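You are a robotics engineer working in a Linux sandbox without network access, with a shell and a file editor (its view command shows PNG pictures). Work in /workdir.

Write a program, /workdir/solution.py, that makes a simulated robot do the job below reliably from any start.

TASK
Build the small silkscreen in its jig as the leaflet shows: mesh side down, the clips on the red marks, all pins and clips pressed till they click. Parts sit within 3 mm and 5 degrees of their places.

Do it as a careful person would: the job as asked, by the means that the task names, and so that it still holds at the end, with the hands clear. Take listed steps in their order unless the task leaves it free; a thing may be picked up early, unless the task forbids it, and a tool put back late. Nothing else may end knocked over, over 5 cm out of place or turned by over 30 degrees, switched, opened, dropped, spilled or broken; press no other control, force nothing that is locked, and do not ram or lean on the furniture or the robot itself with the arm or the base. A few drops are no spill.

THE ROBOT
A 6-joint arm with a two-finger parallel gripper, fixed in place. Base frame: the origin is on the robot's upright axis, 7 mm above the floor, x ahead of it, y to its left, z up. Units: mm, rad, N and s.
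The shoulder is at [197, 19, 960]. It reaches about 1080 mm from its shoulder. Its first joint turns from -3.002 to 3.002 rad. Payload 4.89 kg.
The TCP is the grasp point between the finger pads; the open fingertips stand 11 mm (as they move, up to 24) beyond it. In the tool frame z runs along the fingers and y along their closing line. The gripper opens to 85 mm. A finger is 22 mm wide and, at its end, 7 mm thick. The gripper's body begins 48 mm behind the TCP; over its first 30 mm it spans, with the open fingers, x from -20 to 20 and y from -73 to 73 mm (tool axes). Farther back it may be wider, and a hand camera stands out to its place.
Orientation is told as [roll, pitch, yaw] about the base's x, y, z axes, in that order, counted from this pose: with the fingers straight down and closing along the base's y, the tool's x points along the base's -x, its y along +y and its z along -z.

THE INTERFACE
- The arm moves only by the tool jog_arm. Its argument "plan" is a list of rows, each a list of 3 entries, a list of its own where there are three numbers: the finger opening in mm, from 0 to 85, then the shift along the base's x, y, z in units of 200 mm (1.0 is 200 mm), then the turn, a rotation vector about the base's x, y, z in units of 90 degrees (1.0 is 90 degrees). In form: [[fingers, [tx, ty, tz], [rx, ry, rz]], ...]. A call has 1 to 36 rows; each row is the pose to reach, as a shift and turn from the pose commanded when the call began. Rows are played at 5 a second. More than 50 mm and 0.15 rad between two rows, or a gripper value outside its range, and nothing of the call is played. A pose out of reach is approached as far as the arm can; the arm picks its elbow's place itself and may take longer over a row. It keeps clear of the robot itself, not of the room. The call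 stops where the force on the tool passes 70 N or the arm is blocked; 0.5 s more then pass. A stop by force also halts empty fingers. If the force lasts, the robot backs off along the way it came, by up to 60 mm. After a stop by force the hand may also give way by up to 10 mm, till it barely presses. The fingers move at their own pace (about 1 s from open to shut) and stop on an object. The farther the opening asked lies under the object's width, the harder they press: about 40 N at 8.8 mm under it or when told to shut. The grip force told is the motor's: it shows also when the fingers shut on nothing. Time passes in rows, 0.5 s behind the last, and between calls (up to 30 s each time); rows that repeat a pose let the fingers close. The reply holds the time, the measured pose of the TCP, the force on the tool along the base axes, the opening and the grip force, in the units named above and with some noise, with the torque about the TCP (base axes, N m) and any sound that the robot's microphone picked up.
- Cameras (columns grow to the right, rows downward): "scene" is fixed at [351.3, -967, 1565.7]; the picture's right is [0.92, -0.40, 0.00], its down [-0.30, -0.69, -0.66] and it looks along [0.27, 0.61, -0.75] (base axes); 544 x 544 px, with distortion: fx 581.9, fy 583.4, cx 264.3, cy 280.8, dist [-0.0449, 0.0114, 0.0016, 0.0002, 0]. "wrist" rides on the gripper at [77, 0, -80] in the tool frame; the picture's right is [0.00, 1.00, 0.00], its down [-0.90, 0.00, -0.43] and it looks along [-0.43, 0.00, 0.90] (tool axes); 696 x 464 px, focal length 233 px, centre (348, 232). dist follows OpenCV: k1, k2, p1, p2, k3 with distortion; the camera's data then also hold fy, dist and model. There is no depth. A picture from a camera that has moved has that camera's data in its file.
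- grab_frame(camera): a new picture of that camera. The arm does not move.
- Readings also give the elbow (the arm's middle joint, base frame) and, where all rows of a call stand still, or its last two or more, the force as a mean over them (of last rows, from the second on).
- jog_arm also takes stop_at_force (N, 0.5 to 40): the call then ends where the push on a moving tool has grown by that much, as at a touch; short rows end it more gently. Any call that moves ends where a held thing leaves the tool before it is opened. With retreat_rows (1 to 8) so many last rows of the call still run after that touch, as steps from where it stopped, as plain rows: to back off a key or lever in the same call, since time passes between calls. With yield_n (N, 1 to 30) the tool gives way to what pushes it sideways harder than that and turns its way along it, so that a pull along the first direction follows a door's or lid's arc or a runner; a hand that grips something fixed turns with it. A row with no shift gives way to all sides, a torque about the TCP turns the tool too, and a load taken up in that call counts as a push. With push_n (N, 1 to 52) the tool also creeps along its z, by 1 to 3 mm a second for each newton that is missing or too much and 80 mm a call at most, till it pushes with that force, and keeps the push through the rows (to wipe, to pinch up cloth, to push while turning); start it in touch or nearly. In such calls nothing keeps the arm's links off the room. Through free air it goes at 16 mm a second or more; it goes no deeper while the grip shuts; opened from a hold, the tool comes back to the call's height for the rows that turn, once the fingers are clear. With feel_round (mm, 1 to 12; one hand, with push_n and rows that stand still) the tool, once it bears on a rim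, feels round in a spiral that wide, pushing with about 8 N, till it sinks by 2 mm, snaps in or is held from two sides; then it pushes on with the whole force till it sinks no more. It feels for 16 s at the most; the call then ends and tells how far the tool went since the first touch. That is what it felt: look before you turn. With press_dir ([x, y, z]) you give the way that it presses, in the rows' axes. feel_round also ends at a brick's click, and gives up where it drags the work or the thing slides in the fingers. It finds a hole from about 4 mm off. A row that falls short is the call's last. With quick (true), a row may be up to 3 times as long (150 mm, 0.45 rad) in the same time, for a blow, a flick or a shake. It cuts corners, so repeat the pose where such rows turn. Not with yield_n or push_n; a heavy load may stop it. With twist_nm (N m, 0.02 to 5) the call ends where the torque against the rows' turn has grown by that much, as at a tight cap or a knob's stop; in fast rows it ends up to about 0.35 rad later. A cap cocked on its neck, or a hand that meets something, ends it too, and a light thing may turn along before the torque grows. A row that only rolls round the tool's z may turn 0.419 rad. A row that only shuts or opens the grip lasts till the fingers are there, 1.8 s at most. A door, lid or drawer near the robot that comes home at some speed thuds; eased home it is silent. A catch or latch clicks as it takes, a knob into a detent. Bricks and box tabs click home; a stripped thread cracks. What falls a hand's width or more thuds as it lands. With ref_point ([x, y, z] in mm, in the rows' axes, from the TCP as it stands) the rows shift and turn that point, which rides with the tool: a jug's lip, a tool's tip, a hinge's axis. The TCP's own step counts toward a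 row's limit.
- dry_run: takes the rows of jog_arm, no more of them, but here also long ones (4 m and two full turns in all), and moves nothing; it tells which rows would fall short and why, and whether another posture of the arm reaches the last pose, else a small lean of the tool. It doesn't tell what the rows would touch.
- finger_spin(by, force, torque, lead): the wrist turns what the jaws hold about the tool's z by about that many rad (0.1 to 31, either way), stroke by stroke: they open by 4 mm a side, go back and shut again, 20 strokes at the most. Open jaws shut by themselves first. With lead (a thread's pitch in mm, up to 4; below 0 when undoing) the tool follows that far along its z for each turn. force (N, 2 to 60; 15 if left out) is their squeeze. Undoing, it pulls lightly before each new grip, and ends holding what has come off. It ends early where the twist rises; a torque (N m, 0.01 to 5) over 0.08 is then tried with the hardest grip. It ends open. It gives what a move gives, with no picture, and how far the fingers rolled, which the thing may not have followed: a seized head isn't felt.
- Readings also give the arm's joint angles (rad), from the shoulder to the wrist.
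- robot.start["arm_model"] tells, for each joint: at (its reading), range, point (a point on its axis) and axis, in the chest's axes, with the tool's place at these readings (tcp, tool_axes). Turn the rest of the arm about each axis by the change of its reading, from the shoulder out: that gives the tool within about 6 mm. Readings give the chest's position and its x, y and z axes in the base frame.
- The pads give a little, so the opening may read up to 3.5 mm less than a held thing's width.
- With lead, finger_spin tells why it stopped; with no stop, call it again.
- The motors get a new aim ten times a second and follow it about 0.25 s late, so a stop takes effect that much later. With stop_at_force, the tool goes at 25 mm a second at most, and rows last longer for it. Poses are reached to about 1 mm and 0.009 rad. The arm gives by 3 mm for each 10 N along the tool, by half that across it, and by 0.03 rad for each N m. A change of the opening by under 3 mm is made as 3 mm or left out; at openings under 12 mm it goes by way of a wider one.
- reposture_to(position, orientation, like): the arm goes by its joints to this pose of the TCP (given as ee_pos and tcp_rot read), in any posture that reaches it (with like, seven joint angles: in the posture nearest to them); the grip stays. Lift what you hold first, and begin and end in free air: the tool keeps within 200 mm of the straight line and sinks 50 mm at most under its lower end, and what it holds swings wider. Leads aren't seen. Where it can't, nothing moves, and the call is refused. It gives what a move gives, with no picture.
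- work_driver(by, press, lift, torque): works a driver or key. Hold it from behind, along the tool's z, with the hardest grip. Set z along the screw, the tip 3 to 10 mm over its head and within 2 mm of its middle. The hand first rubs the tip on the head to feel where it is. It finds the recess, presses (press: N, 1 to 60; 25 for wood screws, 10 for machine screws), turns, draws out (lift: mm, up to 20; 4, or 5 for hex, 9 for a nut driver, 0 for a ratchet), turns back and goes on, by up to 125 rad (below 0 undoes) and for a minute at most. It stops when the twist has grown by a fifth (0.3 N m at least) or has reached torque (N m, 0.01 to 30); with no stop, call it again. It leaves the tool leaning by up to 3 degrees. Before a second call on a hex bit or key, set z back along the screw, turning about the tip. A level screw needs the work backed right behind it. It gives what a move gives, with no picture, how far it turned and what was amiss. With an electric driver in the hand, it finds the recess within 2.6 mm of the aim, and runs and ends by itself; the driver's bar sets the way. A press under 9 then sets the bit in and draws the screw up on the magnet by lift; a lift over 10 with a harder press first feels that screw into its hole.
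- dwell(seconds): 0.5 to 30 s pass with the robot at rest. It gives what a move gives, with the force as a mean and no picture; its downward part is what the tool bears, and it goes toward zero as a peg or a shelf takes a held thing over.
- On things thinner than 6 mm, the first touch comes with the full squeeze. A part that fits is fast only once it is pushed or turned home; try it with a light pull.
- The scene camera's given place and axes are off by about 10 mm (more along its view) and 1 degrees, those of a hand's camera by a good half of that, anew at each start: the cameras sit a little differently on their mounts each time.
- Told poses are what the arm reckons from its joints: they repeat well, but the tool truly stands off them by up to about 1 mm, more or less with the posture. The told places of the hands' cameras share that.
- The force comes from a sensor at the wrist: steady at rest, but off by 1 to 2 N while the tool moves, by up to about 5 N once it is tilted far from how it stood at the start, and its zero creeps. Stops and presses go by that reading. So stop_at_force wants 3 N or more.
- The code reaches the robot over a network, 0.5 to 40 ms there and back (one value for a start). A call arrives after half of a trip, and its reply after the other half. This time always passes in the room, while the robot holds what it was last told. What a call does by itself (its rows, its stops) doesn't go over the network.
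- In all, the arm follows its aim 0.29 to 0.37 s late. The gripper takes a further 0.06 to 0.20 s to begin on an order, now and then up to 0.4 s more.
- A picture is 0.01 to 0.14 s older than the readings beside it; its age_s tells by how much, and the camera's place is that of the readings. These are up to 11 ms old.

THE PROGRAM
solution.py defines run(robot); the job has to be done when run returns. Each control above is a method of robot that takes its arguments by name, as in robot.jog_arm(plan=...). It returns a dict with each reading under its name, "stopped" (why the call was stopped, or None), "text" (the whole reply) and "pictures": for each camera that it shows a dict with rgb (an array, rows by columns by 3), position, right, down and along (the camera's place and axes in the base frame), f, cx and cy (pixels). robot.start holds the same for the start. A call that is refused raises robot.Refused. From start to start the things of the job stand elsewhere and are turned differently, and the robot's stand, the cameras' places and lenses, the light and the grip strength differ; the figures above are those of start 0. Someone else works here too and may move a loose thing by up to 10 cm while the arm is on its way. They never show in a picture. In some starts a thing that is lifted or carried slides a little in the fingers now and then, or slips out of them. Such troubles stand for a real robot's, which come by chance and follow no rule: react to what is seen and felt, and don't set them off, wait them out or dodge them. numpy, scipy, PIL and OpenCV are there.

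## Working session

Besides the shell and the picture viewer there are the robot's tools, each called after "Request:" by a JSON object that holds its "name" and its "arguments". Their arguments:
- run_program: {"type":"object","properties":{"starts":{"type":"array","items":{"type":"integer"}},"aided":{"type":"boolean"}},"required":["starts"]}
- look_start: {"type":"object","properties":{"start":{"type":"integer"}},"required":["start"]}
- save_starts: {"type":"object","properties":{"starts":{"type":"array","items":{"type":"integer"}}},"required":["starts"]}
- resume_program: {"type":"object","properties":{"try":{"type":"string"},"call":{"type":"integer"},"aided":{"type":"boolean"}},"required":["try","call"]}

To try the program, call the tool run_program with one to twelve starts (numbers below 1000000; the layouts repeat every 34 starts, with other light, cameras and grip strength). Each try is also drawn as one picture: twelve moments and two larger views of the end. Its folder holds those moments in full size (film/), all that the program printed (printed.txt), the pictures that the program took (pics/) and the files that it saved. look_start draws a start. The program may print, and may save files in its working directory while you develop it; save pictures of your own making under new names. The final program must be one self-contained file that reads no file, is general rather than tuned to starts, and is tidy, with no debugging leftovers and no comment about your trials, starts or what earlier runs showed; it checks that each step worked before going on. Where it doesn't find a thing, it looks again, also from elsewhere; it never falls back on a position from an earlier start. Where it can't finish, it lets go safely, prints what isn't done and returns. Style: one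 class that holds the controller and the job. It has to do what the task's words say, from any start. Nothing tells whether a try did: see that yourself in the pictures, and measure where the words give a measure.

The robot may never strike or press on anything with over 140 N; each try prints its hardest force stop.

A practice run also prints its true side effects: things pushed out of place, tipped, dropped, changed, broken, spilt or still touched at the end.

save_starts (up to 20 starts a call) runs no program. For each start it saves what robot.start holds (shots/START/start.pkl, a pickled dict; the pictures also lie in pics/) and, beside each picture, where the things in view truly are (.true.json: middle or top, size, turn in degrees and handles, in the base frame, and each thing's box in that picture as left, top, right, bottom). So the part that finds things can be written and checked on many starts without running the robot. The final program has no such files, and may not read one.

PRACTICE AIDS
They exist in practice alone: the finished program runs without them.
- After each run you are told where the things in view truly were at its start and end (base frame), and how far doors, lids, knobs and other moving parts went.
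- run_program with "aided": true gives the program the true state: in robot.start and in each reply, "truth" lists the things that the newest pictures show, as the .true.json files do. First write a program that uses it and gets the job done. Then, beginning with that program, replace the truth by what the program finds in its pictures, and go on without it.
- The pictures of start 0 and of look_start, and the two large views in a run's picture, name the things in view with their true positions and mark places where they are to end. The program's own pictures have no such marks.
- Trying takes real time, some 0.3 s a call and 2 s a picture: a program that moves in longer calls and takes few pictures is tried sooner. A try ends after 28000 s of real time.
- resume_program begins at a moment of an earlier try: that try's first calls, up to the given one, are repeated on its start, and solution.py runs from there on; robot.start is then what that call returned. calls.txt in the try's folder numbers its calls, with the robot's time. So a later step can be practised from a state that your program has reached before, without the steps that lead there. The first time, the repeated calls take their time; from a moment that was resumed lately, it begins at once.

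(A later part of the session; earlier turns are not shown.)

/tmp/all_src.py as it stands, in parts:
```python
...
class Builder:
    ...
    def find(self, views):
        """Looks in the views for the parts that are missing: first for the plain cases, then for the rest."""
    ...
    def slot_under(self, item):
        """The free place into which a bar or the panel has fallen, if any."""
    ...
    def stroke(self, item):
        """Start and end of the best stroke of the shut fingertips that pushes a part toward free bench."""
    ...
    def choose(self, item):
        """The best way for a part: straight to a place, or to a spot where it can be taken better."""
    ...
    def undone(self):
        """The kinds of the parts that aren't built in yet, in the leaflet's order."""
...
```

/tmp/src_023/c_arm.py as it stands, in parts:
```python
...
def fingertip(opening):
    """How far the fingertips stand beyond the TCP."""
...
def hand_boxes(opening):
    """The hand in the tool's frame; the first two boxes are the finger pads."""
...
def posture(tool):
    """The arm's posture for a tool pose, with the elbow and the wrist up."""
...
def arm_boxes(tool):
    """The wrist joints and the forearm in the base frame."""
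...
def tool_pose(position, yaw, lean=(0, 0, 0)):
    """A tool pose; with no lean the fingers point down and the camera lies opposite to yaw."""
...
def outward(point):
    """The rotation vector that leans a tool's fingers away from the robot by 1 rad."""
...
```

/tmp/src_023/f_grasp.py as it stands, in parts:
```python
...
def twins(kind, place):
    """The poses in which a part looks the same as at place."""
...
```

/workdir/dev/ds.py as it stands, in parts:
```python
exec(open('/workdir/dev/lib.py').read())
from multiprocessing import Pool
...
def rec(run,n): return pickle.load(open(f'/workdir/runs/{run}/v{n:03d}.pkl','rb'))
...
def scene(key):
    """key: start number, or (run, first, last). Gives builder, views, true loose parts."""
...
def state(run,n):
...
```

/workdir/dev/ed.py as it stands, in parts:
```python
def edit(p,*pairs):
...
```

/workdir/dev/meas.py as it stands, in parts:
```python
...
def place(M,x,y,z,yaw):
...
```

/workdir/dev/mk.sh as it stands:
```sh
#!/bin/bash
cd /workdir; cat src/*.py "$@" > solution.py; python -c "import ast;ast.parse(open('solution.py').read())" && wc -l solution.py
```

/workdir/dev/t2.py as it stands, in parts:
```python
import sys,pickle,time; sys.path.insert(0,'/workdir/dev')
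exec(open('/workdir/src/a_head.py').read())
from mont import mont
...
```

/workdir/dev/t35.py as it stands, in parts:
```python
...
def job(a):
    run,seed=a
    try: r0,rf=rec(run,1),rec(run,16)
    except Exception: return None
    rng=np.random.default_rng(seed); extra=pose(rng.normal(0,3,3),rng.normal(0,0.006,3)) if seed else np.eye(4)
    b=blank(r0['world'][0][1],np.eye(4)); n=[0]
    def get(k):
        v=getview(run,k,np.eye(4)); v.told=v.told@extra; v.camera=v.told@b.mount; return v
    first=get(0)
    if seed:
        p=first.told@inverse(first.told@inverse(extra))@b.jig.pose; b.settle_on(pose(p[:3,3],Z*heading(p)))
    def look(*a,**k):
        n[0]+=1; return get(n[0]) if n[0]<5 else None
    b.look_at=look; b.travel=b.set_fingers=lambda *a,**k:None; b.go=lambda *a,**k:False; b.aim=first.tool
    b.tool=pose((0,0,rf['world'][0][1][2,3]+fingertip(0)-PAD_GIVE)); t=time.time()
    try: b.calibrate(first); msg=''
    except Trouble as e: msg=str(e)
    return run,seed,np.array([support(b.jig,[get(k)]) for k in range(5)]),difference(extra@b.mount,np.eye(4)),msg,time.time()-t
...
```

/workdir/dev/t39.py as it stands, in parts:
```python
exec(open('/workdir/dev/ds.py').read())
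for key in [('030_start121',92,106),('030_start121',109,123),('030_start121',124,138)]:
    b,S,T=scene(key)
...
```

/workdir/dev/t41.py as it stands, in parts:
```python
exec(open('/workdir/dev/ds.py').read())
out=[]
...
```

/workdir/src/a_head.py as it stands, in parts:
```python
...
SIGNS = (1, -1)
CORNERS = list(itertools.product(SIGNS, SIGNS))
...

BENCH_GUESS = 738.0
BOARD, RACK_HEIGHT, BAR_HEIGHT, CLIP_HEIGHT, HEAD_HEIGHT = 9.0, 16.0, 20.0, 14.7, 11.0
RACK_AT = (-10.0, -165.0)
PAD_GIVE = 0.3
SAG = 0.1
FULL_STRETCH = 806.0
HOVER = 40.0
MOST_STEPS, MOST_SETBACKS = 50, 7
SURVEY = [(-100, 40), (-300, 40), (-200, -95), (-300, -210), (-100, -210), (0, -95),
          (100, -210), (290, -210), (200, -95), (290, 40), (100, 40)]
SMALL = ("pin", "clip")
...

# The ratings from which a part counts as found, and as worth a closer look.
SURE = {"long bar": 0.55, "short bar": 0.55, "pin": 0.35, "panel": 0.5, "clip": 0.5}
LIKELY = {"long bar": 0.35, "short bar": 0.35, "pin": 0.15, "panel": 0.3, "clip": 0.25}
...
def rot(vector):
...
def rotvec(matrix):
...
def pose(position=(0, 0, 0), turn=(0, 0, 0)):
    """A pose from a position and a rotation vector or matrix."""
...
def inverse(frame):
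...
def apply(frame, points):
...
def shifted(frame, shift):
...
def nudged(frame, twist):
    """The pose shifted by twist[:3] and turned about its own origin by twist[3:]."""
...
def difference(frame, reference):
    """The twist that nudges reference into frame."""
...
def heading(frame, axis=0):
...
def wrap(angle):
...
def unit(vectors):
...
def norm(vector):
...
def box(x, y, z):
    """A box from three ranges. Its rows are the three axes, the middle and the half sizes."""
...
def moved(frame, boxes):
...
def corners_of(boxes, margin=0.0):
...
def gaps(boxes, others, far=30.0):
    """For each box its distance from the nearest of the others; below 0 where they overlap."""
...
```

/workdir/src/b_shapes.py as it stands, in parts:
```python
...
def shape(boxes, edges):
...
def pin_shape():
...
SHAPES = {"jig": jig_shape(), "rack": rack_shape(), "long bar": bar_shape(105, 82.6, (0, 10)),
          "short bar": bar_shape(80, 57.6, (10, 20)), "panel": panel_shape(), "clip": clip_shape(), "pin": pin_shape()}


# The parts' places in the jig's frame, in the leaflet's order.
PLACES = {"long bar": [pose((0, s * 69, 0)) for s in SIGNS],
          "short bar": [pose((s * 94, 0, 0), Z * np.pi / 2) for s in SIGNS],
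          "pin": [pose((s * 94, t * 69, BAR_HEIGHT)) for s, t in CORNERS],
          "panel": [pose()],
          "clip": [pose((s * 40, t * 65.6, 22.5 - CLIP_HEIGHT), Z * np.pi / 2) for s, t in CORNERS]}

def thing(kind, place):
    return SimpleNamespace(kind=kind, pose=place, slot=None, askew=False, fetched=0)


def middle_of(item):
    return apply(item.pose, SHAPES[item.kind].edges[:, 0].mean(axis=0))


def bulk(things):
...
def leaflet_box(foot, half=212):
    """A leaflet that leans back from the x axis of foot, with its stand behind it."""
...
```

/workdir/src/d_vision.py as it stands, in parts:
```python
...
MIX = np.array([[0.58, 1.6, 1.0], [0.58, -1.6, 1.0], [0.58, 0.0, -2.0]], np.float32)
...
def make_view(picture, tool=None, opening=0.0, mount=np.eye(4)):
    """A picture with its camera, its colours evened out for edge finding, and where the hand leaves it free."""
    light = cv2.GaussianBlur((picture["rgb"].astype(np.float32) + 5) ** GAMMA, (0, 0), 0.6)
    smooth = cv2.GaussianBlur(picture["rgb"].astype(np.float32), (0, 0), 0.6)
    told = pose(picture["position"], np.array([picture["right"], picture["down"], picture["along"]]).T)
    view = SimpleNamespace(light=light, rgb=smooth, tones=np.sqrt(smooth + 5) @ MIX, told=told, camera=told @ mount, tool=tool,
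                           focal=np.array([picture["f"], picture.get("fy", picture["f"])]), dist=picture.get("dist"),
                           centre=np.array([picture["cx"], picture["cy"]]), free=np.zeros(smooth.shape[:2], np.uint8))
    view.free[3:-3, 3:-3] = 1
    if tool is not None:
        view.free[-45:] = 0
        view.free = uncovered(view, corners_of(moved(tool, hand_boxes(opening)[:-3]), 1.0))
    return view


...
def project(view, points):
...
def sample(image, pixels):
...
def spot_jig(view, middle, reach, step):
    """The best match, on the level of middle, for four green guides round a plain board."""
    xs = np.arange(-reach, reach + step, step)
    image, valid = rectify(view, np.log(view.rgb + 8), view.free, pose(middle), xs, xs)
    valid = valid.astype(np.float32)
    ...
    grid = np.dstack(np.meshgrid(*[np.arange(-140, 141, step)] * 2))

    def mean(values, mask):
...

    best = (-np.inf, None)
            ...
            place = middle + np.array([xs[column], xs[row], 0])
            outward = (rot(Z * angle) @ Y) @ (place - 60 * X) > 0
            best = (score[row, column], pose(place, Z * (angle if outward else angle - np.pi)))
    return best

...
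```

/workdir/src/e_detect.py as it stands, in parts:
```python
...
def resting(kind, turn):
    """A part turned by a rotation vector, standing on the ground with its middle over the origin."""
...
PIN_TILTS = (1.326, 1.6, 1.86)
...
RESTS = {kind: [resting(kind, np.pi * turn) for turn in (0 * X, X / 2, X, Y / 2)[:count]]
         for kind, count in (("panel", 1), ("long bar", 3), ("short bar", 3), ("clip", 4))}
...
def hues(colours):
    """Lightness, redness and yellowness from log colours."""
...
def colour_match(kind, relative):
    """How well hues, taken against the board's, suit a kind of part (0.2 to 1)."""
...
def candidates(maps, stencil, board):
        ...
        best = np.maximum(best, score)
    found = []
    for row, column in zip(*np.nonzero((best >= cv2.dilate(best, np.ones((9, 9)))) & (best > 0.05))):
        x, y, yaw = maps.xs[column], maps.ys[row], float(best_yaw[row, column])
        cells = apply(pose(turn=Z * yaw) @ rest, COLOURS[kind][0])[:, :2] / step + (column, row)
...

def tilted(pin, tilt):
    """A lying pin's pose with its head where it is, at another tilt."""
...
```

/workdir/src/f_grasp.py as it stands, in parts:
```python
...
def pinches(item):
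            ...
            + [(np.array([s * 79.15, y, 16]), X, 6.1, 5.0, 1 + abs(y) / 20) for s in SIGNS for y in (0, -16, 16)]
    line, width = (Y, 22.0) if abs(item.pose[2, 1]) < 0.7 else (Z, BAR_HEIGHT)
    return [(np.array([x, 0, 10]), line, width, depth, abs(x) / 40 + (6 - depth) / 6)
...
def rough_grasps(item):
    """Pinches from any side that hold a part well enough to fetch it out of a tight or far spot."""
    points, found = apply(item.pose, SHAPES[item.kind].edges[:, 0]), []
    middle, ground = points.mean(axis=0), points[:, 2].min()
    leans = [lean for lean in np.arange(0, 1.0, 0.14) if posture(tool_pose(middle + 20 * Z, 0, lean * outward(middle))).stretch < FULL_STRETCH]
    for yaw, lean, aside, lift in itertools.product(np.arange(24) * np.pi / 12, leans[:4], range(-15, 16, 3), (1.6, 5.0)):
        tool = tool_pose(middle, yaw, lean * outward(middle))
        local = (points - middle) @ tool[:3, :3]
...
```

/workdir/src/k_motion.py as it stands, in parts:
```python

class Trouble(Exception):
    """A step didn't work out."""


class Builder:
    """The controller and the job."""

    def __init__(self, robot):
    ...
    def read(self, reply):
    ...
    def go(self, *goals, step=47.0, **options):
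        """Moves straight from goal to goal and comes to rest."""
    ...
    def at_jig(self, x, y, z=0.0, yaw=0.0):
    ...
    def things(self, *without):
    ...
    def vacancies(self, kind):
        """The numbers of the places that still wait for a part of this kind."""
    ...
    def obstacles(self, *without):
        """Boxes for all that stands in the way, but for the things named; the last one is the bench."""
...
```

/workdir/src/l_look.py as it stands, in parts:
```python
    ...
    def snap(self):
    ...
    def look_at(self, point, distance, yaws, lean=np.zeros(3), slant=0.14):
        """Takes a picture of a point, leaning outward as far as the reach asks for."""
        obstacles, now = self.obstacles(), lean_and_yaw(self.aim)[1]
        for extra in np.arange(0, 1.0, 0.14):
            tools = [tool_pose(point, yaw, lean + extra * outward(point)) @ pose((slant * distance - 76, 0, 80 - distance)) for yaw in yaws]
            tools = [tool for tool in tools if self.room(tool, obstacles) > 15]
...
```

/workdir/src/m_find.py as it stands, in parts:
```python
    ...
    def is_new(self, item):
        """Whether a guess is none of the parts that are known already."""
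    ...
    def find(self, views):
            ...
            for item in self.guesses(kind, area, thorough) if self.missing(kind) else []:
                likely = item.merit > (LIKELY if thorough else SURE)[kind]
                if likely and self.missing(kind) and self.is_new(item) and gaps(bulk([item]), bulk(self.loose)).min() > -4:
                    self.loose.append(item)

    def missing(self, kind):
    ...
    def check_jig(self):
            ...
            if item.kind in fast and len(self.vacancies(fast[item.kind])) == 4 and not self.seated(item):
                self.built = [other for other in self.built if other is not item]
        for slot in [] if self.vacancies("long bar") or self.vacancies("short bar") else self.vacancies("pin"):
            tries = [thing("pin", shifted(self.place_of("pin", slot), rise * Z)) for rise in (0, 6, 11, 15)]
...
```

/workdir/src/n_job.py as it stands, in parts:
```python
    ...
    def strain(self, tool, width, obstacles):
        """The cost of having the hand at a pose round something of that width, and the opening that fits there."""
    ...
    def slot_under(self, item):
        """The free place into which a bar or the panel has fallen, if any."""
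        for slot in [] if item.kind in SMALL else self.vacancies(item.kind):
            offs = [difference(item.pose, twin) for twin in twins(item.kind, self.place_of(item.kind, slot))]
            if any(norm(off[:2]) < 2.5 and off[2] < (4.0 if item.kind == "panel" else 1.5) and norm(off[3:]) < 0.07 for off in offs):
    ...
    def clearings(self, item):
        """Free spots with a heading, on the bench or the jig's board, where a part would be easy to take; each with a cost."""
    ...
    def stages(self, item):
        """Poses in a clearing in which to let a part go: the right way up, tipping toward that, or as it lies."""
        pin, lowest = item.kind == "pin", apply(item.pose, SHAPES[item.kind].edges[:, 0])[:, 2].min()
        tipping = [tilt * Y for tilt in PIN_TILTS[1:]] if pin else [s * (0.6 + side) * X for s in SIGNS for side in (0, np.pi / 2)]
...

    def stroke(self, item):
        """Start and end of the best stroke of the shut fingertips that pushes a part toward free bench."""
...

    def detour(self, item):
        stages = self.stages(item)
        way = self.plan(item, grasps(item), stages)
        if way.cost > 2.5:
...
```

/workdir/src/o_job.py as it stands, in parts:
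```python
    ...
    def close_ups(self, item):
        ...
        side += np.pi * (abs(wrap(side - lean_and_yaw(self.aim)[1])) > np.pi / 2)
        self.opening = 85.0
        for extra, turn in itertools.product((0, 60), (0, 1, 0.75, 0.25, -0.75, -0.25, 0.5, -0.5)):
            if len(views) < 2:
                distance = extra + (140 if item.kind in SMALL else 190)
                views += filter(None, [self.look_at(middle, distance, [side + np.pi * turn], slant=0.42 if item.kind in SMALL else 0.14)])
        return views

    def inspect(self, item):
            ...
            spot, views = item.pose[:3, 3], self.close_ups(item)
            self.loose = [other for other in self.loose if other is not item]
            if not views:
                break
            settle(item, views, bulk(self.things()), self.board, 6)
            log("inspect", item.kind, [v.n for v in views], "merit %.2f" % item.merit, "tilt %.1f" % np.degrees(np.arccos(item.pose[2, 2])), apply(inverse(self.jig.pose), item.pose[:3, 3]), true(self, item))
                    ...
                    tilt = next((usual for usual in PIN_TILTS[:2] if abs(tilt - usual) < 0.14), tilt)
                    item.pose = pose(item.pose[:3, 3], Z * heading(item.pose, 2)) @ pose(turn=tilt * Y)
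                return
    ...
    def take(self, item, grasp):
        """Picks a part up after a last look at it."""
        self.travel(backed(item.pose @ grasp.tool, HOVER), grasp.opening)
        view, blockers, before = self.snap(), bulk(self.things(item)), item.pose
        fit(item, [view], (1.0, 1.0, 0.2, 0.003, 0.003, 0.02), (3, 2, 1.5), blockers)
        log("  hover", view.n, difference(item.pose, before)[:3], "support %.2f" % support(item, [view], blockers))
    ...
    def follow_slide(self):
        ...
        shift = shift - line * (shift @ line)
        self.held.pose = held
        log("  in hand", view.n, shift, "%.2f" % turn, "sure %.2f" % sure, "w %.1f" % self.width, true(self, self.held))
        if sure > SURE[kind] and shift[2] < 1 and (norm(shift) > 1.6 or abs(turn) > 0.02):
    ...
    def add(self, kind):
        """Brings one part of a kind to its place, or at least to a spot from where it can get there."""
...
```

```bash
cd /workdir && ls runs/031_start149 | grep -v "^v[0-9]" ; ls runs/031_start149/film runs/031_start149/pics | head -30; cat runs/031_start149/printed.txt | cut -c1-200 | head; python -m pyflakes --version; python -m pycodestyle --version; awk 'length>120 && !/log\(/ {print FILENAME": "FNR": "length}' src/*.py | wc -l; df -h /workdir | tail -1; du -sh runs
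```

```text
calls.txt
film
film.png
log.txt
pics
printed.txt
solution.py
runs/031_start149/film:
00_0s.png
01_28s.png
02_50s.png
03_96s.png
04_128s.png
05_165s.png
06_209s.png
07_270s.png
08_337s.png
09_467s.png
10_583s.png
11_704s.png

runs/031_start149/pics:
000_scene.json
000_scene.png
000_wrist.json
000_wrist.png
003_wrist.json
003_wrist.png
006_wrist.json
006_wrist.png
008_wrist.json
008_wrist.png
012_wrist.json
012_wrist.png
014_wrist.json
014_wrist.png
024_wrist.json
The silkscreen is built.
56
/dev/vda        252G   17G   65G  21% /
15G	runs
python3.13: No module named pyflakes
python3.13: No module named pycodestyle
```

```bash
cd /workdir && awk 'length>120 && !/ log\(/ {print FILENAME":"FNR":"$0}' src/*.py | sed 's/src\///'; cat dev/ed.py
```

```text
b_shapes.py:63:    return shape([box((-shoulder, shoulder), (-11, 11), (0, BAR_HEIGHT)), box((-length, length), (-11, 11), lap)], edges)
c_arm.py:79:    return [tool_pose(start[:3, 3] + shift * k, yaw + spin * k, lean + tilt * k) for k in np.arange(1, count + 1) / count]
d_vision.py:15:    view = SimpleNamespace(light=light, rgb=smooth, tones=np.sqrt(smooth + 5) @ MIX, told=told, camera=told @ mount, tool=tool,
d_vision.py:73:        score = np.min([mean(green, guides & (x * s > 0) & (y * t > 0)) for s, t in CORNERS], axis=0) - level - 2 * spread
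d_vision.py:148:        item.pose = nudged(item.pose, np.linalg.solve(matrix[:6, :6] + prior, vector[:6] - prior @ difference(item.pose, start)))
e_detect.py:31:    bodies = [np.maximum(corners, (-np.inf, -np.inf, height)) for corners in corners_of(blockers) if corners[:, 2].max() > height]
e_detect.py:42:    return SimpleNamespace(edges=cv2.GaussianBlur(edges / (total + 0.01), (0, 0), 0.7), colours=colours / total, xs=xs, ys=ys)
e_detect.py:75:            outlines.append((rest, edges[(edges[:, 2] @ rest[2, :3] > 0.9) & (heights > heights.max() - 1)], heights.max()))
e_detect.py:76:    return [SimpleNamespace(kind=kind, rest=rest, points=apply(rest, edges[:, 0]), tangents=edges[:, 1] @ rest[:3, :3].T, height=height)
e_detect.py:86:        return cv2.warpAffine(cv2.GaussianBlur(light, (0, 0), blur / step), shift, light.shape[::-1], borderMode=cv2.BORDER_REPLICATE)
e_detect.py:125:        found.append((best[row, column] * colour_match(kind, hues(sample(maps.colours, cells)) - board).mean(), x, y, yaw))
e_detect.py:133:        points += list(centre + np.array(list(itertools.product(*[np.linspace(-h, h, int(h / 3) + 2) for h in half]))) @ axes)
e_detect.py:144:    ranked = sorted(views, key=lambda view: norm(view.camera[:3, 3] - middle) + 150 * (sample(view.free, project(view, middle))[0] == 0))
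e_detect.py:206:            other.pose = pose(other.pose[:3, 3], Z * heading(other.pose, 2)) @ pose(turn=np.arccos(other.pose[2, 2]) * Y)
f_grasp.py:6:    """Where a part can be pinched: point and closing line in its frame, width, the pads' depth under the point, cost."""
f_grasp.py:10:        lines = [rot(Z * angle) @ X for angle in np.arange(6) * np.pi / 6] if abs(up[2]) > 0.9 else [unit(np.cross(up, Z))]
f_grasp.py:19:        return [(np.array([x, s * 54.15, 16]), Y, 6.1, 5.0, abs(x) / 40) for s in SIGNS for x in (0, -16, 16, -32, 32)] \
f_grasp.py:29:    leans = np.arange(-0.84, 0.85, 0.12) if item.kind in SMALL and item.pose[2, 2] < 0.7 else (0.0, 0.2, -0.2, 0.4, -0.4, 0.6, -0.6)
f_grasp.py:40:            found.append(SimpleNamespace(tool=inverse(item.pose) @ tool, width=width, exact=True, cost=cost + (item.kind == "pin" and axes[:, 0] @ item.pose[:3, 2] > 0)))
f_grasp.py:48:    leans = [lean for lean in np.arange(0, 1.0, 0.14) if posture(tool_pose(middle + 20 * Z, 0, lean * outward(middle))).stretch < FULL_STRETCH]
f_grasp.py:49:    for yaw, lean, aside, lift in itertools.product(np.arange(24) * np.pi / 12, leans[:4], range(-15, 16, 3), (1.6, 5.0)):
f_grasp.py:56:        lowest = apply(tool, [(aside + s * 11, centre + t * (width / 2 + 12), fingertip(width)) for s, t in CORNERS])[:, 2].min()
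f_grasp.py:65:                found.append(SimpleNamespace(tool=inverse(item.pose) @ tool @ pose(shift), width=width, exact=False, cost=cost))
f_grasp.py:71:    return [place @ pose(turn=Z * angle) for angle in np.linspace(0, 2 * np.pi, 24 if kind == "pin" else 2, endpoint=False)]
k_motion.py:39:            plan = [[float(self.opening), (twist[:3] / 200).tolist(), (twist[3:] / (np.pi / 2)).tolist()] for twist in twists]
k_motion.py:69:        return [item for item in [self.jig, self.rack] + self.loose + self.built if all(item is not other for other in without)]
k_motion.py:73:        return [slot for slot in range(len(PLACES[kind])) if not any((item.kind, item.slot) == (kind, slot) for item in self.built)]
l_look.py:12:            tools = [tool_pose(point, yaw, lean + extra * outward(point)) @ pose((slant * distance - 76, 0, 80 - distance)) for yaw in yaws]
l_look.py:33:                found = view and max((spot_jig(view, place[:3, 3] + rise * Z, 220, 2.5) for rise in (-14, 0, 14)), key=lambda entry: entry[0])
m_find.py:3:        """Rated guesses where a part lies in an area: the usual way on the bench, or also turned over or on other things."""
m_find.py:14:            items = (item for item in items if gaps(bulk([item])[:1], known).min() > -5 and gaps(bulk([item]), known).min() < 4)
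m_find.py:19:                item.merit *= 0.7 ** ((abs(x) > 345 or y > 150) + sum(norm(item.pose[:3, 3] - spot) < 8 for spot in self.doubted))
m_find.py:33:                if likely and self.missing(kind) and self.is_new(item) and gaps(bulk([item]), bulk(self.loose)).min() > -4:
m_find.py:48:            self.leaflets = [leaflet_box(ground @ foot)] + [leaflet_box(self.at_jig(x, 105, -BOARD), 300) for x in (640, -760)]
n_job.py:8:        if not (arm and arm.feasible and posture(shifted(tool, HOVER * Z)).feasible) or gaps(arm_boxes(tool), obstacles).min() < 10:
n_job.py:19:        return best[0] + lean + 12 * lean ** 2 + max(0.0, abs(arm.roll) - 2.4) + max(0.0, arm.stretch - 780) / 30, best[1]
n_job.py:49:        turns = [wrap(2 * (heading(bar.pose) - heading(self.jig.pose @ PLACES[bar.kind][bar.slot]))) / 2 for bar in bars]
n_job.py:56:            if any(norm(off[:2]) < 2.5 and off[2] < (4.0 if item.kind == "panel" else 1.5) and norm(off[3:]) < 0.07 for off in offs):
n_job.py:66:        """Free spots with a heading, on the bench or the jig's board, where a part would be easy to take; each with a cost."""
n_job.py:72:        frames = np.array([pose(spot, Z * (np.arctan2(-spot[1], -spot[0]) + turn)) for spot in spots for turn in turns] + [self.jig.pose])
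n_job.py:74:        free = np.r_[gaps(prints[:-1], obstacles[:-1], 50.0), gaps(prints[-1:], obstacles[1:-1], 50.0) - 200 * (item.kind in SMALL)]
n_job.py:84:                costs = [min(self.strain(frames[index] @ pose(turn=Z * roll) @ tool, 16.0, obstacles)[0] + k for k, tool in enumerate(reach_in))
n_job.py:95:        tipping = [tilt * Y for tilt in PIN_TILTS[1:]] if pin else [s * (0.6 + side) * X for s in SIGNS for side in (0, np.pi / 2)]
n_job.py:98:                 if twin[2, 2] > max(item.pose[2, 2] - 0.5, -0.6) and (not pin or abs(twin[2, 1]) < 0.01 or item.pose[2, 2] < -0.9)]
n_job.py:100:            rests.append(pose((0, 0, item.pose[2, 3] - lowest), rot(-Z * heading(item.pose, 2 * pin)) @ item.pose[:3, :3]))
n_job.py:102:                                cost=cost + lift / 3 + 12 * int(1.3 - pin - rest[2, 2]) + pin * max(0.0, 0.7 - 3 * rest[2, 2]))
n_job.py:107:        points, others, obstacles = apply(item.pose, SHAPES[item.kind].edges[:, 0]), self.obstacles(item), self.obstacles()
n_job.py:109:        for angle, turn, lean in itertools.product(np.arange(16) * np.pi / 8, np.arange(4) * np.pi / 2, (0, 0.2, 0.4, 0.55, 0.7)):
n_job.py:112:            tool = shifted(tool, (points[:, 2].min() + 2 - corners_of(moved(tool, hand_boxes(6)[:2]))[..., 2].min()) * Z)
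n_job.py:116:            cost = self.strain(start, 0.0, obstacles)[0] + self.strain(end, 0.0, others)[0] + self.chance.uniform(0, 0.5)
o_job.py:13:                views += filter(None, [self.look_at(middle, distance, [side + np.pi * turn], slant=0.42 if item.kind in SMALL else 0.14)])
o_job.py:133:                    self.go(shifted(self.aim, (tool[2, 3] - 1 - self.aim[2, 3]) * Z), step=1.0, stop_at_force=force, yield_n=1.5)
o_job.py:148:        for ahead, aside in ((0, 0), (1, 0), (-1, 0), (0, 1), (0, -1), (2, 0), (-2, 0), *CORNERS, (0, 2), (0, -2), (3, 0)):
o_job.py:162:        tools += [tool_pose(point, np.arctan2(point[1], point[0] - 60), lean * outward(point)) @ pose(-8 * X) for lean in (0.1, 0.2, 0.3)]
o_job.py:190:        place = min(twins(item.kind, self.jig.pose @ PLACES[item.kind][item.slot]), key=lambda twin: norm(rotvec(twin @ inverse(item.pose))))
o_job.py:240:        items, clicks = sorted((item for item in self.loose if item.kind == kind), key=lambda item: (item.slot is None, -item.merit)), self.clicks
def edit(p,*pairs):
    p='/workdir/src/'+p; s=open(p).read()
    for a,b in pairs:
        if isinstance(a,tuple):
            i=s.index(a[0]); j=s.index(a[1],i+1) if a[1] else len(s); s=s[:i]+b+s[j:]
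        else:
            assert a in s,a; s=s.replace(a,b)
    open(p,'w').write(s)
```

```bash
cd /workdir && rm -rf src_bak && cp -r src src_bak && python - <<'EOF'
exec(open('/workdir/dev/ed.py').read())
edit('b_shapes.py',
('''    return shape([box((-shoulder, shoulder), (-11, 11), (0, BAR_HEIGHT)), box((-length, length), (-11, 11), lap)], edges)
''','''    boxes = [box((-shoulder, shoulder), (-11, 11), (0, BAR_HEIGHT)), box((-length, length), (-11, 11), lap)]
    return shape(boxes, edges)
'''),
('''"pin": pin_shape()}


''','''"pin": pin_shape()}

'''),
('''def thing(kind, place):
    return''','''def thing(kind, place):
    """A thing at a pose. slot: its place in the jig; askew: it may not lie flat; fetched: times laid elsewhere."""
    return'''),
('''def middle_of(item):
    return apply(item.pose, SHAPES[item.kind].edges[:, 0].mean(axis=0))
''','''def points_of(item):
    return apply(item.pose, SHAPES[item.kind].edges[:, 0])


def middle_of(item):
    return points_of(item).mean(axis=0)
'''))
edit('c_arm.py',
('''    return [tool_pose(start[:3, 3] + shift * k, yaw + spin * k, lean + tilt * k) for k in np.arange(1, count + 1) / count]
''','''    shares = np.arange(1, count + 1) / count
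    return [tool_pose(start[:3, 3] + shift * share, yaw + spin * share, lean + tilt * share) for share in shares]
'''))
edit('d_vision.py',
(('    view = SimpleNamespace(light','    view.free[3:-3'),'''    view = SimpleNamespace(light=light, rgb=smooth, tones=np.sqrt(smooth + 5) @ MIX, told=told, camera=told @ mount,
                           focal=np.array([picture["f"], picture.get("fy", picture["f"])]), dist=picture.get("dist"),
                           centre=np.array([picture["cx"], picture["cy"]]), tool=tool,
                           free=np.zeros(smooth.shape[:2], np.uint8))
'''),
('''        score = np.min([mean(green, guides & (x * s > 0) & (y * t > 0)) for s, t in CORNERS], axis=0) - level - 2 * spread
''','''        weakest = np.min([mean(green, guides & (x * s > 0) & (y * t > 0)) for s, t in CORNERS], axis=0)
        score = weakest - level - 2 * spread
'''),
('''            outward = (rot(Z * angle) @ Y) @ (place - 60 * X) > 0
            best = (score[row, column], pose(place, Z * (angle if outward else angle - np.pi)))
''','''            faces_away = (rot(Z * angle) @ Y) @ (place - 60 * X) > 0
            best = (score[row, column], pose(place, Z * (angle if faces_away else angle - np.pi)))
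'''),
('''        item.pose = nudged(item.pose, np.linalg.solve(matrix[:6, :6] + prior, vector[:6] - prior @ difference(item.pose, start)))
''','''        change = np.linalg.solve(matrix[:6, :6] + prior, vector[:6] - prior @ difference(item.pose, start))
        item.pose = nudged(item.pose, change)
'''))
edit('e_detect.py',
('''    bodies = [np.maximum(corners, (-np.inf, -np.inf, height)) for corners in corners_of(blockers) if corners[:, 2].max() > height]
''','''    bodies = [np.maximum(corners, (-np.inf, -np.inf, height))
              for corners in corners_of(blockers) if corners[:, 2].max() > height]
'''),
('''    return SimpleNamespace(edges=cv2.GaussianBlur(edges / (total + 0.01), (0, 0), 0.7), colours=colours / total, xs=xs, ys=ys)
''','''    edges = cv2.GaussianBlur(edges / (total + 0.01), (0, 0), 0.7)
    return SimpleNamespace(edges=edges, colours=colours / total, xs=xs, ys=ys)
'''),
('''            outlines.append((rest, edges[(edges[:, 2] @ rest[2, :3] > 0.9) & (heights > heights.max() - 1)], heights.max()))
    return [SimpleNamespace(kind=kind, rest=rest, points=apply(rest, edges[:, 0]), tangents=edges[:, 1] @ rest[:3, :3].T, height=height)
            for rest, edges, height in outlines]
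''','''            on_top = (edges[:, 2] @ rest[2, :3] > 0.9) & (heights > heights.max() - 1)
            outlines.append((rest, edges[on_top], heights.max()))
    return [SimpleNamespace(kind=kind, rest=rest, height=height, points=apply(rest, edges[:, 0]),
                            tangents=edges[:, 1] @ rest[:3, :3].T) for rest, edges, height in outlines]
'''),
('''        return cv2.warpAffine(cv2.GaussianBlur(light, (0, 0), blur / step), shift, light.shape[::-1], borderMode=cv2.BORDER_REPLICATE)
''','''        smooth = cv2.GaussianBlur(light, (0, 0), blur / step)
        return cv2.warpAffine(smooth, shift, light.shape[::-1], borderMode=cv2.BORDER_REPLICATE)
'''),
('''        found.append((best[row, column] * colour_match(kind, hues(sample(maps.colours, cells)) - board).mean(), x, y, yaw))
''','''        colour = colour_match(kind, hues(sample(maps.colours, cells)) - board).mean()
        found.append((best[row, column] * colour, x, y, yaw))
'''),
('''        points += list(centre + np.array(list(itertools.product(*[np.linspace(-h, h, int(h / 3) + 2) for h in half]))) @ axes)
''','''        grid = itertools.product(*[np.linspace(-reach, reach, int(reach / 3) + 2) for reach in half])
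        points += list(centre + np.array(list(grid)) @ axes)
'''),
('''    ranked = sorted(views, key=lambda view: norm(view.camera[:3, 3] - middle) + 150 * (sample(view.free, project(view, middle))[0] == 0))
    return ranked[:count]
''','''
    def distance(view):
        return norm(view.camera[:3, 3] - middle) + 150 * (sample(view.free, project(view, middle))[0] == 0)

    return sorted(views, key=distance)[:count]
'''),
('''def tilted(pin, tilt):''','''def unrolled(pin, tilt):
    """A pin's pose at a tilt, with no turn about its own axis."""
    return pose(pin[:3, 3], Z * heading(pin, 2)) @ pose(turn=tilt * Y)


def tilted(pin, tilt):'''),
('''pose(other.pose[:3, 3], Z * heading(other.pose, 2)) @ pose(turn=np.arccos(other.pose[2, 2]) * Y)''','''unrolled(other.pose, np.arccos(other.pose[2, 2]))'''))
edit('f_grasp.py',
('''Where a part can be pinched: point and closing line in its frame, width, the pads' depth under the point, cost.''','''Where a part can be pinched: point and closing line in its frame, width, the pads' depth under it, cost.'''),
('''        lines = [rot(Z * angle) @ X for angle in np.arange(6) * np.pi / 6] if abs(up[2]) > 0.9 else [unit(np.cross(up, Z))]
''','''        all_round = [rot(Z * angle) @ X for angle in np.arange(6) * np.pi / 6]
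        lines = all_round if abs(up[2]) > 0.9 else [unit(np.cross(up, Z))]
'''),
(('        return [(np.array([x, s * 54.15, 16])','    line, width = (Y, 22.0)'),'''        holds = [((x, s * 54.15), Y, abs(x) / 40) for s in SIGNS for x in (0, -16, 16, -32, 32)]
        holds += [((s * 79.15, y), X, 1 + abs(y) / 20) for s in SIGNS for y in (0, -16, 16)]
        return [(np.r_[spot, 16], line, 6.1, 5.0, cost) for spot, line, cost in holds]
'''),
('''    found = []
    leans = np.arange(-0.84, 0.85, 0.12) if item.kind in SMALL and item.pose[2, 2] < 0.7 else (0.0, 0.2, -0.2, 0.4, -0.4, 0.6, -0.6)
''','''    found, needs_righting = [], item.kind in SMALL and item.pose[2, 2] < 0.7
    leans = np.arange(-0.84, 0.85, 0.12) if needs_righting else (0.0, 0.2, -0.2, 0.4, -0.4, 0.6, -0.6)
'''),
('''            found.append(SimpleNamespace(tool=inverse(item.pose) @ tool, width=width, exact=True, cost=cost + (item.kind == "pin" and axes[:, 0] @ item.pose[:3, 2] > 0)))
''','''            cost += item.kind == "pin" and axes[:, 0] @ item.pose[:3, 2] > 0
            found.append(SimpleNamespace(tool=inverse(item.pose) @ tool, width=width, exact=True, cost=cost))
'''),
('''    points, found = apply(item.pose, SHAPES[item.kind].edges[:, 0]), []
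''','''    points, found = points_of(item), []
'''),
(('    leans = [lean for lean in np.arange(0, 1.0','        tool = tool_pose(middle, yaw'),'''    leans = [lean for lean in np.arange(0, 1.0, 0.14)
             if posture(tool_pose(middle + 20 * Z, 0, lean * outward(middle))).stretch < FULL_STRETCH]
    yaws = np.arange(24) * np.pi / 12
    for yaw, lean, aside, lift in itertools.product(yaws, leans[:4], range(-15, 16, 3), (1.6, 5.0)):
'''),
('''        lowest = apply(tool, [(aside + s * 11, centre + t * (width / 2 + 12), fingertip(width)) for s, t in CORNERS])[:, 2].min()
        shift = np.array([aside, centre, (ground + lift - lowest) / tool[2, 2]])
''','''        tips = apply(tool, [(aside + s * 11, centre + t * (width / 2 + 12), fingertip(width)) for s, t in CORNERS])
        shift = np.array([aside, centre, (ground + lift - tips[:, 2].min()) / tool[2, 2]])
'''),
('''                found.append(SimpleNamespace(tool=inverse(item.pose) @ tool @ pose(shift), width=width, exact=False, cost=cost))
''','''                tool = inverse(item.pose) @ tool @ pose(shift)
                found.append(SimpleNamespace(tool=tool, width=width, exact=False, cost=cost))
'''),
('''    return [place @ pose(turn=Z * angle) for angle in np.linspace(0, 2 * np.pi, 24 if kind == "pin" else 2, endpoint=False)]
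''','''    angles = np.linspace(0, 2 * np.pi, 24 if kind == "pin" else 2, endpoint=False)
    return [place @ pose(turn=Z * angle) for angle in angles]
'''))
edit('k_motion.py',
('''class Trouble(Exception):
    """A step didn't work out."""


class Builder:
    """The controller and the job."""
''','''class Builder:
    """The controller and the job. A step that doesn't work out raises RuntimeError."""
'''),
('''            plan = [[float(self.opening), (twist[:3] / 200).tolist(), (twist[3:] / (np.pi / 2)).tolist()] for twist in twists]
''','''            plan = [[float(self.opening), (twist[:3] / 200).tolist(), (twist[3:] / (np.pi / 2)).tolist()]
                    for twist in twists]
'''),
('''        return [item for item in [self.jig, self.rack] + self.loose + self.built if all(item is not other for other in without)]
''','''        known = [self.jig, self.rack] + self.loose + self.built
        return [item for item in known if all(item is not other for other in without)]

    def forget(self, item):
        self.loose = [other for other in self.loose if other is not item]
        self.built = [other for other in self.built if other is not item]
'''),
('''        return [slot for slot in range(len(PLACES[kind])) if not any((item.kind, item.slot) == (kind, slot) for item in self.built)]
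''','''        taken = [item.slot for item in self.built if item.kind == kind]
        return [slot for slot in range(len(PLACES[kind])) if slot not in taken]
'''))
edit('l_look.py',
('''            tools = [tool_pose(point, yaw, lean + extra * outward(point)) @ pose((slant * distance - 76, 0, 80 - distance)) for yaw in yaws]
''','''            tools = [tool_pose(point, yaw, lean + extra * outward(point)) @ stand_off for yaw in yaws]
'''),
('''        for extra in np.arange(0, 1.0, 0.14):
''','''        stand_off = pose((slant * distance - 76, 0, 80 - distance))
        for extra in np.arange(0, 1.0, 0.14):
'''),
('''                found = view and max((spot_jig(view, place[:3, 3] + rise * Z, 220, 2.5) for rise in (-14, 0, 14)), key=lambda entry: entry[0])
''','''                found = view and max((spot_jig(view, place[:3, 3] + rise * Z, 220, 2.5) for rise in (-14, 0, 14)),
                                     key=lambda entry: entry[0])
'''))
edit('m_find.py',
('''Rated guesses where a part lies in an area: the usual way on the bench, or also turned over or on other things.''','''Rated guesses where a part lies: the usual way on the bench, or also turned over or on other things.'''),
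('''            items = (item for item in items if gaps(bulk([item])[:1], known).min() > -5 and gaps(bulk([item]), known).min() < 4)
''','''            items = (item for item in items
                     if gaps(bulk([item])[:1], known).min() > -5 and gaps(bulk([item]), known).min() < 4)
'''),
('''                item.merit *= 0.7 ** ((abs(x) > 345 or y > 150) + sum(norm(item.pose[:3, 3] - spot) < 8 for spot in self.doubted))
''','''                doubts = (abs(x) > 345 or y > 150) + sum(norm(item.pose[:3, 3] - spot) < 8 for spot in self.doubted)
                item.merit *= 0.7 ** doubts
'''),
('''                likely = item.merit > (LIKELY if thorough else SURE)[kind]
                if likely and self.missing(kind) and self.is_new(item) and gaps(bulk([item]), bulk(self.loose)).min() > -4:
''','''                wanted = item.merit > (LIKELY if thorough else SURE)[kind] and self.missing(kind)
                if wanted and self.is_new(item) and gaps(bulk([item]), bulk(self.loose)).min() > -4:
'''),
('''            self.leaflets = [leaflet_box(ground @ foot)] + [leaflet_box(self.at_jig(x, 105, -BOARD), 300) for x in (640, -760)]
''','''            next_door = [leaflet_box(self.at_jig(x, 105, -BOARD), 300) for x in (640, -760)]
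            self.leaflets = [leaflet_box(ground @ foot)] + next_door
'''),
('''                self.built = [other for other in self.built if other is not item]
''','''                self.forget(item)
'''))
edit('n_job.py',
('''        if not (arm and arm.feasible and posture(shifted(tool, HOVER * Z)).feasible) or gaps(arm_boxes(tool), obstacles).min() < 10:
''','''        in_reach = arm and arm.feasible and posture(shifted(tool, HOVER * Z)).feasible
        if not in_reach or gaps(arm_boxes(tool), obstacles).min() < 10:
'''),
('''        return best[0] + lean + 12 * lean ** 2 + max(0.0, abs(arm.roll) - 2.4) + max(0.0, arm.stretch - 780) / 30, best[1]
''','''        awkward = lean + 12 * lean ** 2 + max(0.0, abs(arm.roll) - 2.4) + max(0.0, arm.stretch - 780) / 30
        return best[0] + awkward, best[1]
'''),
('''        turns = [wrap(2 * (heading(bar.pose) - heading(self.jig.pose @ PLACES[bar.kind][bar.slot]))) / 2 for bar in bars]
        return self.at_jig(*np.mean(offsets, axis=0)[:2], 0.0, np.mean(turns))
''','''        turns = np.array([heading(bar.pose) - heading(self.jig.pose @ PLACES[bar.kind][bar.slot]) for bar in bars])
        return self.at_jig(*np.mean(offsets, axis=0)[:2], 0.0, np.mean(wrap(2 * turns) / 2))
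'''),
('''        for slot in [] if item.kind in SMALL else self.vacancies(item.kind):
''','''        highest = 4.0 if item.kind == "panel" else 1.5
        for slot in [] if item.kind in SMALL else self.vacancies(item.kind):
'''),
('''off[2] < (4.0 if item.kind == "panel" else 1.5) and''','''off[2] < highest and'''),
('''Free spots with a heading, on the bench or the jig's board, where a part would be easy to take; each with a cost.''','''Costs and frames of free spots, on the bench or the jig's board, where a part would be easy to take.'''),
('''        frames = np.array([pose(spot, Z * (np.arctan2(-spot[1], -spot[0]) + turn)) for spot in spots for turn in turns] + [self.jig.pose])
''','''        frames = [pose(spot, Z * (np.arctan2(-spot[1], -spot[0]) + turn)) for spot in spots for turn in turns]
        frames = np.array(frames + [self.jig.pose])
'''),
('''        free = np.r_[gaps(prints[:-1], obstacles[:-1], 50.0), gaps(prints[-1:], obstacles[1:-1], 50.0) - 200 * (item.kind in SMALL)]
''','''        on_board = gaps(prints[-1:], obstacles[1:-1], 50.0) - 200 * (item.kind in SMALL)
        free = np.r_[gaps(prints[:-1], obstacles[:-1], 50.0), on_board]
'''),
('''                costs = [min(self.strain(frames[index] @ pose(turn=Z * roll) @ tool, 16.0, obstacles)[0] + k for k, tool in enumerate(reach_in))
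                         for roll in (-0.35, 0, 0.35)]
''','''                costs = [min(self.strain(frames[index] @ pose(turn=Z * roll) @ tool, 16.0, obstacles)[0] + extra
                             for extra, tool in enumerate(reach_in)) for roll in (-0.35, 0, 0.35)]
'''),
(('        pin, lowest = item.kind == "pin"','    def stroke'),'''        pin, upright = item.kind == "pin", item.pose[2, 2]
        rests = list(RESTS[item.kind])
        if pin:
            rests += [resting(item.kind, tilt * Y) for tilt in PIN_TILTS[1:]]
        elif item.kind.endswith("bar"):
            rests += [resting(item.kind, s * (0.6 + side) * X) for s in SIGNS for side in (0, np.pi / 2)]
        rests = [twin for rest in rests for twin in twins(item.kind, rest)
                 if twin[2, 2] > max(upright - 0.5, -0.6) and (not pin or abs(twin[2, 1]) < 0.01 or upright < -0.9)]
        if not item.fetched:
            height = item.pose[2, 3] - points_of(item)[:, 2].min()
            rests.append(pose(height * Z, rot(-Z * heading(item.pose, 2 * pin)) @ item.pose[:3, :3]))
        extras = [12 * int(1.3 - pin - rest[2, 2]) + pin * max(0.0, 0.7 - 3 * rest[2, 2]) for rest in rests]
        return [SimpleNamespace(pose=shifted(frame, lift * Z) @ rest, slot=None, lift=lift, cost=cost + lift / 3 + more)
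                for cost, frame in self.clearings(item) for lift in (1, 4, 7) for rest, more in zip(rests, extras)]

'''),
('''        points, others, obstacles = apply(item.pose, SHAPES[item.kind].edges[:, 0]), self.obstacles(item), self.obstacles()
''','''        points, others, obstacles = points_of(item), self.obstacles(item), self.obstacles()
'''),
('''        for angle, turn, lean in itertools.product(np.arange(16) * np.pi / 8, np.arange(4) * np.pi / 2, (0, 0.2, 0.4, 0.55, 0.7)):
''','''        angles, turns = np.arange(16) * np.pi / 8, np.arange(4) * np.pi / 2
        for angle, turn, lean in itertools.product(angles, turns, (0, 0.2, 0.4, 0.55, 0.7)):
'''),
('''            tool = shifted(tool, (points[:, 2].min() + 2 - corners_of(moved(tool, hand_boxes(6)[:2]))[..., 2].min()) * Z)
''','''            pads = corners_of(moved(tool, hand_boxes(6)[:2]))
            tool = shifted(tool, (points[:, 2].min() + 2 - pads[..., 2].min()) * Z)
'''),
('''            cost = self.strain(start, 0.0, obstacles)[0] + self.strain(end, 0.0, others)[0] + self.chance.uniform(0, 0.5)
''','''            cost = self.strain(start, 0.0, obstacles)[0] + self.strain(end, 0.0, others)[0]
            cost += self.chance.uniform(0, 0.5)
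'''),
('''    def detour(self, item):
''','''    def detour(self, item):
        """The best way for a part to a clearing."""
'''))
edit('o_job.py',
('''        self.opening = 85.0
        for extra, turn in''','''        distance, slant = (140, 0.42) if item.kind in SMALL else (190, 0.14)
        self.opening = 85.0
        for extra, turn in'''),
('''                distance = extra + (140 if item.kind in SMALL else 190)
                views += filter(None, [self.look_at(middle, distance, [side + np.pi * turn], slant=0.42 if item.kind in SMALL else 0.14)])
''','''                views += filter(None, [self.look_at(middle, distance + extra, [side + np.pi * turn], slant=slant)])
        if not views:
            self.doubted.append(item.pose[:3, 3])
            raise Trouble(f"a {item.kind} can't be seen")
'''),
('''            self.loose = [other for other in self.loose if other is not item]
            if not views:
                break
''','''            self.forget(item)
'''),
('''item.pose = pose(item.pose[:3, 3], Z * heading(item.pose, 2)) @ pose(turn=tilt * Y)''','''item.pose = unrolled(item.pose, tilt)'''),
('''        view, blockers, before = self.snap(), bulk(self.things(item)), item.pose
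''','''        view, blockers = self.snap(), bulk(self.things(item))
        before = item.pose  # DEV
'''),
('''        self.held.pose = held
''','''        self.held.pose = held  # DEV
'''),
('''self.loose = [other for other in self.loose if other is not item]''','''self.forget(item)'''),
('''                    self.go(shifted(self.aim, (tool[2, 3] - 1 - self.aim[2, 3]) * Z), step=1.0, stop_at_force=force, yield_n=1.5)
''','''                    deeper = shifted(self.aim, (tool[2, 3] - 1 - self.aim[2, 3]) * Z)
                    self.go(deeper, step=1.0, stop_at_force=force, yield_n=1.5)
'''),
('''        for ahead, aside in ((0, 0), (1, 0), (-1, 0), (0, 1), (0, -1), (2, 0), (-2, 0), *CORNERS, (0, 2), (0, -2), (3, 0)):
''','''        for ahead, aside in SEEKING:
'''),
('''        tools += [tool_pose(point, np.arctan2(point[1], point[0] - 60), lean * outward(point)) @ pose(-8 * X) for lean in (0.1, 0.2, 0.3)]
''','''        tools += [tool_pose(point, np.arctan2(point[1], point[0] - 60), lean * outward(point)) @ pose(-8 * X)
                  for lean in (0.1, 0.2, 0.3)]
'''),
('''        place = min(twins(item.kind, self.jig.pose @ PLACES[item.kind][item.slot]), key=lambda twin: norm(rotvec(twin @ inverse(item.pose))))
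''','''        place = min(twins(item.kind, self.jig.pose @ PLACES[item.kind][item.slot]),
                    key=lambda twin: norm(rotvec(twin @ inverse(item.pose))))
'''),
('''        items, clicks = sorted((item for item in self.loose if item.kind == kind), key=lambda item: (item.slot is None, -item.merit)), self.clicks
        if not items:
            raise Trouble(f"a {kind} wasn't found")
        for item in items:
''','''        items, clicks = [item for item in self.loose if item.kind == kind], self.clicks
        if not items:
            raise Trouble(f"a {kind} wasn't found")
        for item in sorted(items, key=lambda item: (item.slot is None, -item.merit)):
'''))
edit('a_head.py',
('''
# The ratings from which''','''# Where a part is tried, in steps ahead and aside, until it enters.
SEEKING = [(0, 0), (1, 0), (-1, 0), (0, 1), (0, -1), (2, 0), (-2, 0), *CORNERS, (0, 2), (0, -2), (3, 0)]

# The ratings from which'''),
('''BENCH_GUESS = 738.0
BOARD, RACK_HEIGHT, BAR_HEIGHT, CLIP_HEIGHT, HEAD_HEIGHT = 9.0, 16.0, 20.0, 14.7, 11.0
RACK_AT = (-10.0, -165.0)
PAD_GIVE = 0.3
SAG = 0.1
FULL_STRETCH = 806.0
HOVER = 40.0
MOST_STEPS, MOST_SETBACKS = 50, 7
''','''BENCH_GUESS = 738.0  # only where the search for the jig begins; its height is then seen and felt
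BOARD, RACK_HEIGHT, BAR_HEIGHT, CLIP_HEIGHT, HEAD_HEIGHT = 9.0, 16.0, 20.0, 14.7, 11.0
RACK_AT = (-10.0, -165.0)  # the fixed pin rack, in the jig's frame
PAD_GIVE = 0.3
SAG = 0.1  # how far a pressing hand slips toward the robot for each mm that the arm gives
FULL_STRETCH = 806.0
HOVER = 40.0
MOST_STEPS, MOST_SETBACKS = 50, 7
# Spots in the jig's frame from above which the bench is looked over.
'''))
EOF
sed -i 's/Trouble/RuntimeError/g' src/*.py; sed -i 's/except Trouble/except RuntimeError/' dev/t*.py
awk 'length>120 && !/ log\(/ {print FILENAME":"FNR":"$0}' src/*.py
cat > dev/final.sh <<'EOF'
#!/bin/bash
cd /workdir; cat src/*.py | grep -v -E '^\s+log\(|# DEV$' > ${1:-solution.py}; python -c "import ast;ast.parse(open('${1:-solution.py}').read())" && wc -l ${1:-solution.py}
EOF
chmod +x dev/final.sh; dev/final.sh /tmp/final.py
cat > dev/lint.py <<'EOF'
import ast,sys,builtins,re
s=open(sys.argv[1]).read(); T=ast.parse(s)
top=set()
for n in T.body:
    if isinstance(n,(ast.FunctionDef,ast.ClassDef)): top.add(n.name)
    elif isinstance(n,(ast.Import,ast.ImportFrom)): top|={a.asname or a.name for a in n.names}
    elif isinstance(n,ast.Assign): top|={x.id for t in n.targets for x in ast.walk(t) if isinstance(x,ast.Name)}
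loads={x.id for x in ast.walk(T) if isinstance(x,ast.Name) and isinstance(x.ctx,ast.Load)}
print('unused top',top-loads)
attrs={x.attr for x in ast.walk(T) if isinstance(x,ast.Attribute) and isinstance(x.ctx,ast.Load)}
fs=[f for n in T.body for f in ([n] if isinstance(n,ast.FunctionDef) else n.body if isinstance(n,ast.ClassDef) else []) if isinstance(f,ast.FunctionDef)]
for f in fs:
    st={x.id for x in ast.walk(f) if isinstance(x,ast.Name) and isinstance(x.ctx,ast.Store)}|{x.arg for x in ast.walk(f) if isinstance(x,ast.arg)}|{x.name for x in ast.walk(f) if isinstance(x,ast.FunctionDef) and x is not f}|{x.name for x in ast.walk(f) if isinstance(x,ast.ExceptHandler) and x.name}
    ld={x.id for x in ast.walk(f) if isinstance(x,ast.Name) and isinstance(x.ctx,ast.Load)}
    if st-ld-{'_','self'}: print(f.name,'unused',st-ld-{'_','self'})
    if ld-st-top-set(dir(builtins)): print(f.name,'UNDEFINED',ld-st-top-set(dir(builtins)))
    if st&top: print(f.name,'shadows',st&top)
    if f.name not in top and f.name not in attrs and f.name!='__init__': print('unused method',f.name)
kw={k.arg for x in ast.walk(T) if isinstance(x,ast.Call) and getattr(x.func,'id','')=='SimpleNamespace' for k in x.keywords}|{x.attr for x in ast.walk(T) if isinstance(x,ast.Attribute) and isinstance(x.ctx,ast.Store)}
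print('unused fields',kw-attrs)
EOF
python dev/lint.py /tmp/final.py
```

```text
1597 /tmp/final.py
unused top {'run'}
pinches shadows {'line'}
grasps shadows {'line'}
follow_slide shadows {'line'}
unused fields {'straight'}
```

```bash
cd /workdir && sed -i -E 's/\bline\(/segment(/g' src/b_shapes.py && dev/final.sh /tmp/final.py && python dev/lint.py /tmp/final.py && awk 'length>120' /tmp/final.py; cat > dev/t42.py <<'EOF'
import sys
exec(open('/workdir/dev/ds.py').read().replace("open('/workdir/dev/lib.py').read()","open('/workdir/dev/lib.py').read().replace('/src/','/%s/').replace('all_src','all_%s')"%(sys.argv[1],sys.argv[1])))
for run,n in (('031_start130',77),('031_start133',50),('030_start122',59),('031_start135',100)):
    b=state(run,n); b.aim=rec(run,n)['tool']; kind=b.undone()[0]
    for it in b.loose:
        if it.kind==kind:
            w=b.choose(it); d=b.detour(it); s=b.stroke(it)
            print(run,kind,'%.4f %.4f'%(w.cost,d.cost),w.cost<np.inf and w.goal.pose[:3,3].round(2),d.cost<np.inf and d.goal.pose[:3,3].round(2),s and s[0][:3,3].round(2))
b,S,T=scene(('030_start121',109,123)); b.find(S); print([(i.kind,round(i.merit,3),i.pose[:3,3].round(2)) for i in b.loose]); b.aim=rec('030_start121',123)['tool']
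it=[i for i in b.loose if i.kind=='panel'][0]; w=b.choose(it); print(w.cost,w.goal.slot,(it.pose@w.grasp.tool).round(2), b.slot_under(it), b.slot_under(thing('panel',b.at_jig(0.5,0.5,1,np.pi))))
EOF
(python dev/t42.py src > /tmp/a.txt 2>&1 & python dev/t42.py src_bak > /tmp/b.txt 2>&1; wait); diff /tmp/a.txt /tmp/b.txt && echo same; cut -c1-200 /tmp/a.txt
```

```text
1597 /tmp/final.py
unused top {'run'}
unused fields {'straight'}
same
031_start130 short bar 12.2986 12.2986 [ 575.02 -311.44  748.59] [ 575.02 -311.44  748.59] [ 510.49 -409.51  764.31]
031_start133 pin 1.9299 5.3373 [268.26 677.95 781.38] [123.89 549.42 754.14] [558.04 379.37 774.48]
031_start133 pin 5.4896 5.4896 [167.28 568.59 754.14] [167.28 568.59 754.14] [200.67 477.96 773.85]
031_start133 pin 2.0752 5.3490 [268.26 677.95 781.38] [115.43 639.03 754.14] [ 88.42 636.04 773.6 ]
030_start122 pin 7.9978 7.9978 [ 558.89 -332.59  743.9 ] [ 558.89 -332.59  743.9 ] None
031_start135 clip 7.2334 7.2334 [ 544.65 -356.53  733.98] [ 544.65 -356.53  733.98] [ 339.41 -594.29  763.59]
[('clip', np.float64(0.748), array([ 479.95, -769.04,  730.99])), ('clip', np.float64(0.711), array([ 398.15, -770.98,  731.42])), ('clip', np.float64(0.697), array([ 409.2 , -921.75,  731.17])), ('cl
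2.183544984528488 0 [[  -0.1     1.      0.02  537.64]
 [   0.98    0.1    -0.2  -809.47]
 [  -0.2     0.     -0.98  788.64]
 [   0.      0.      0.      1.  ]] None 0
```

```bash
cd /workdir && dev/mk.sh dev/log.py && rm -rf runs/00[1-9]_*/pics runs/01[0-9]_*/pics
```

```text
1660 solution.py
```

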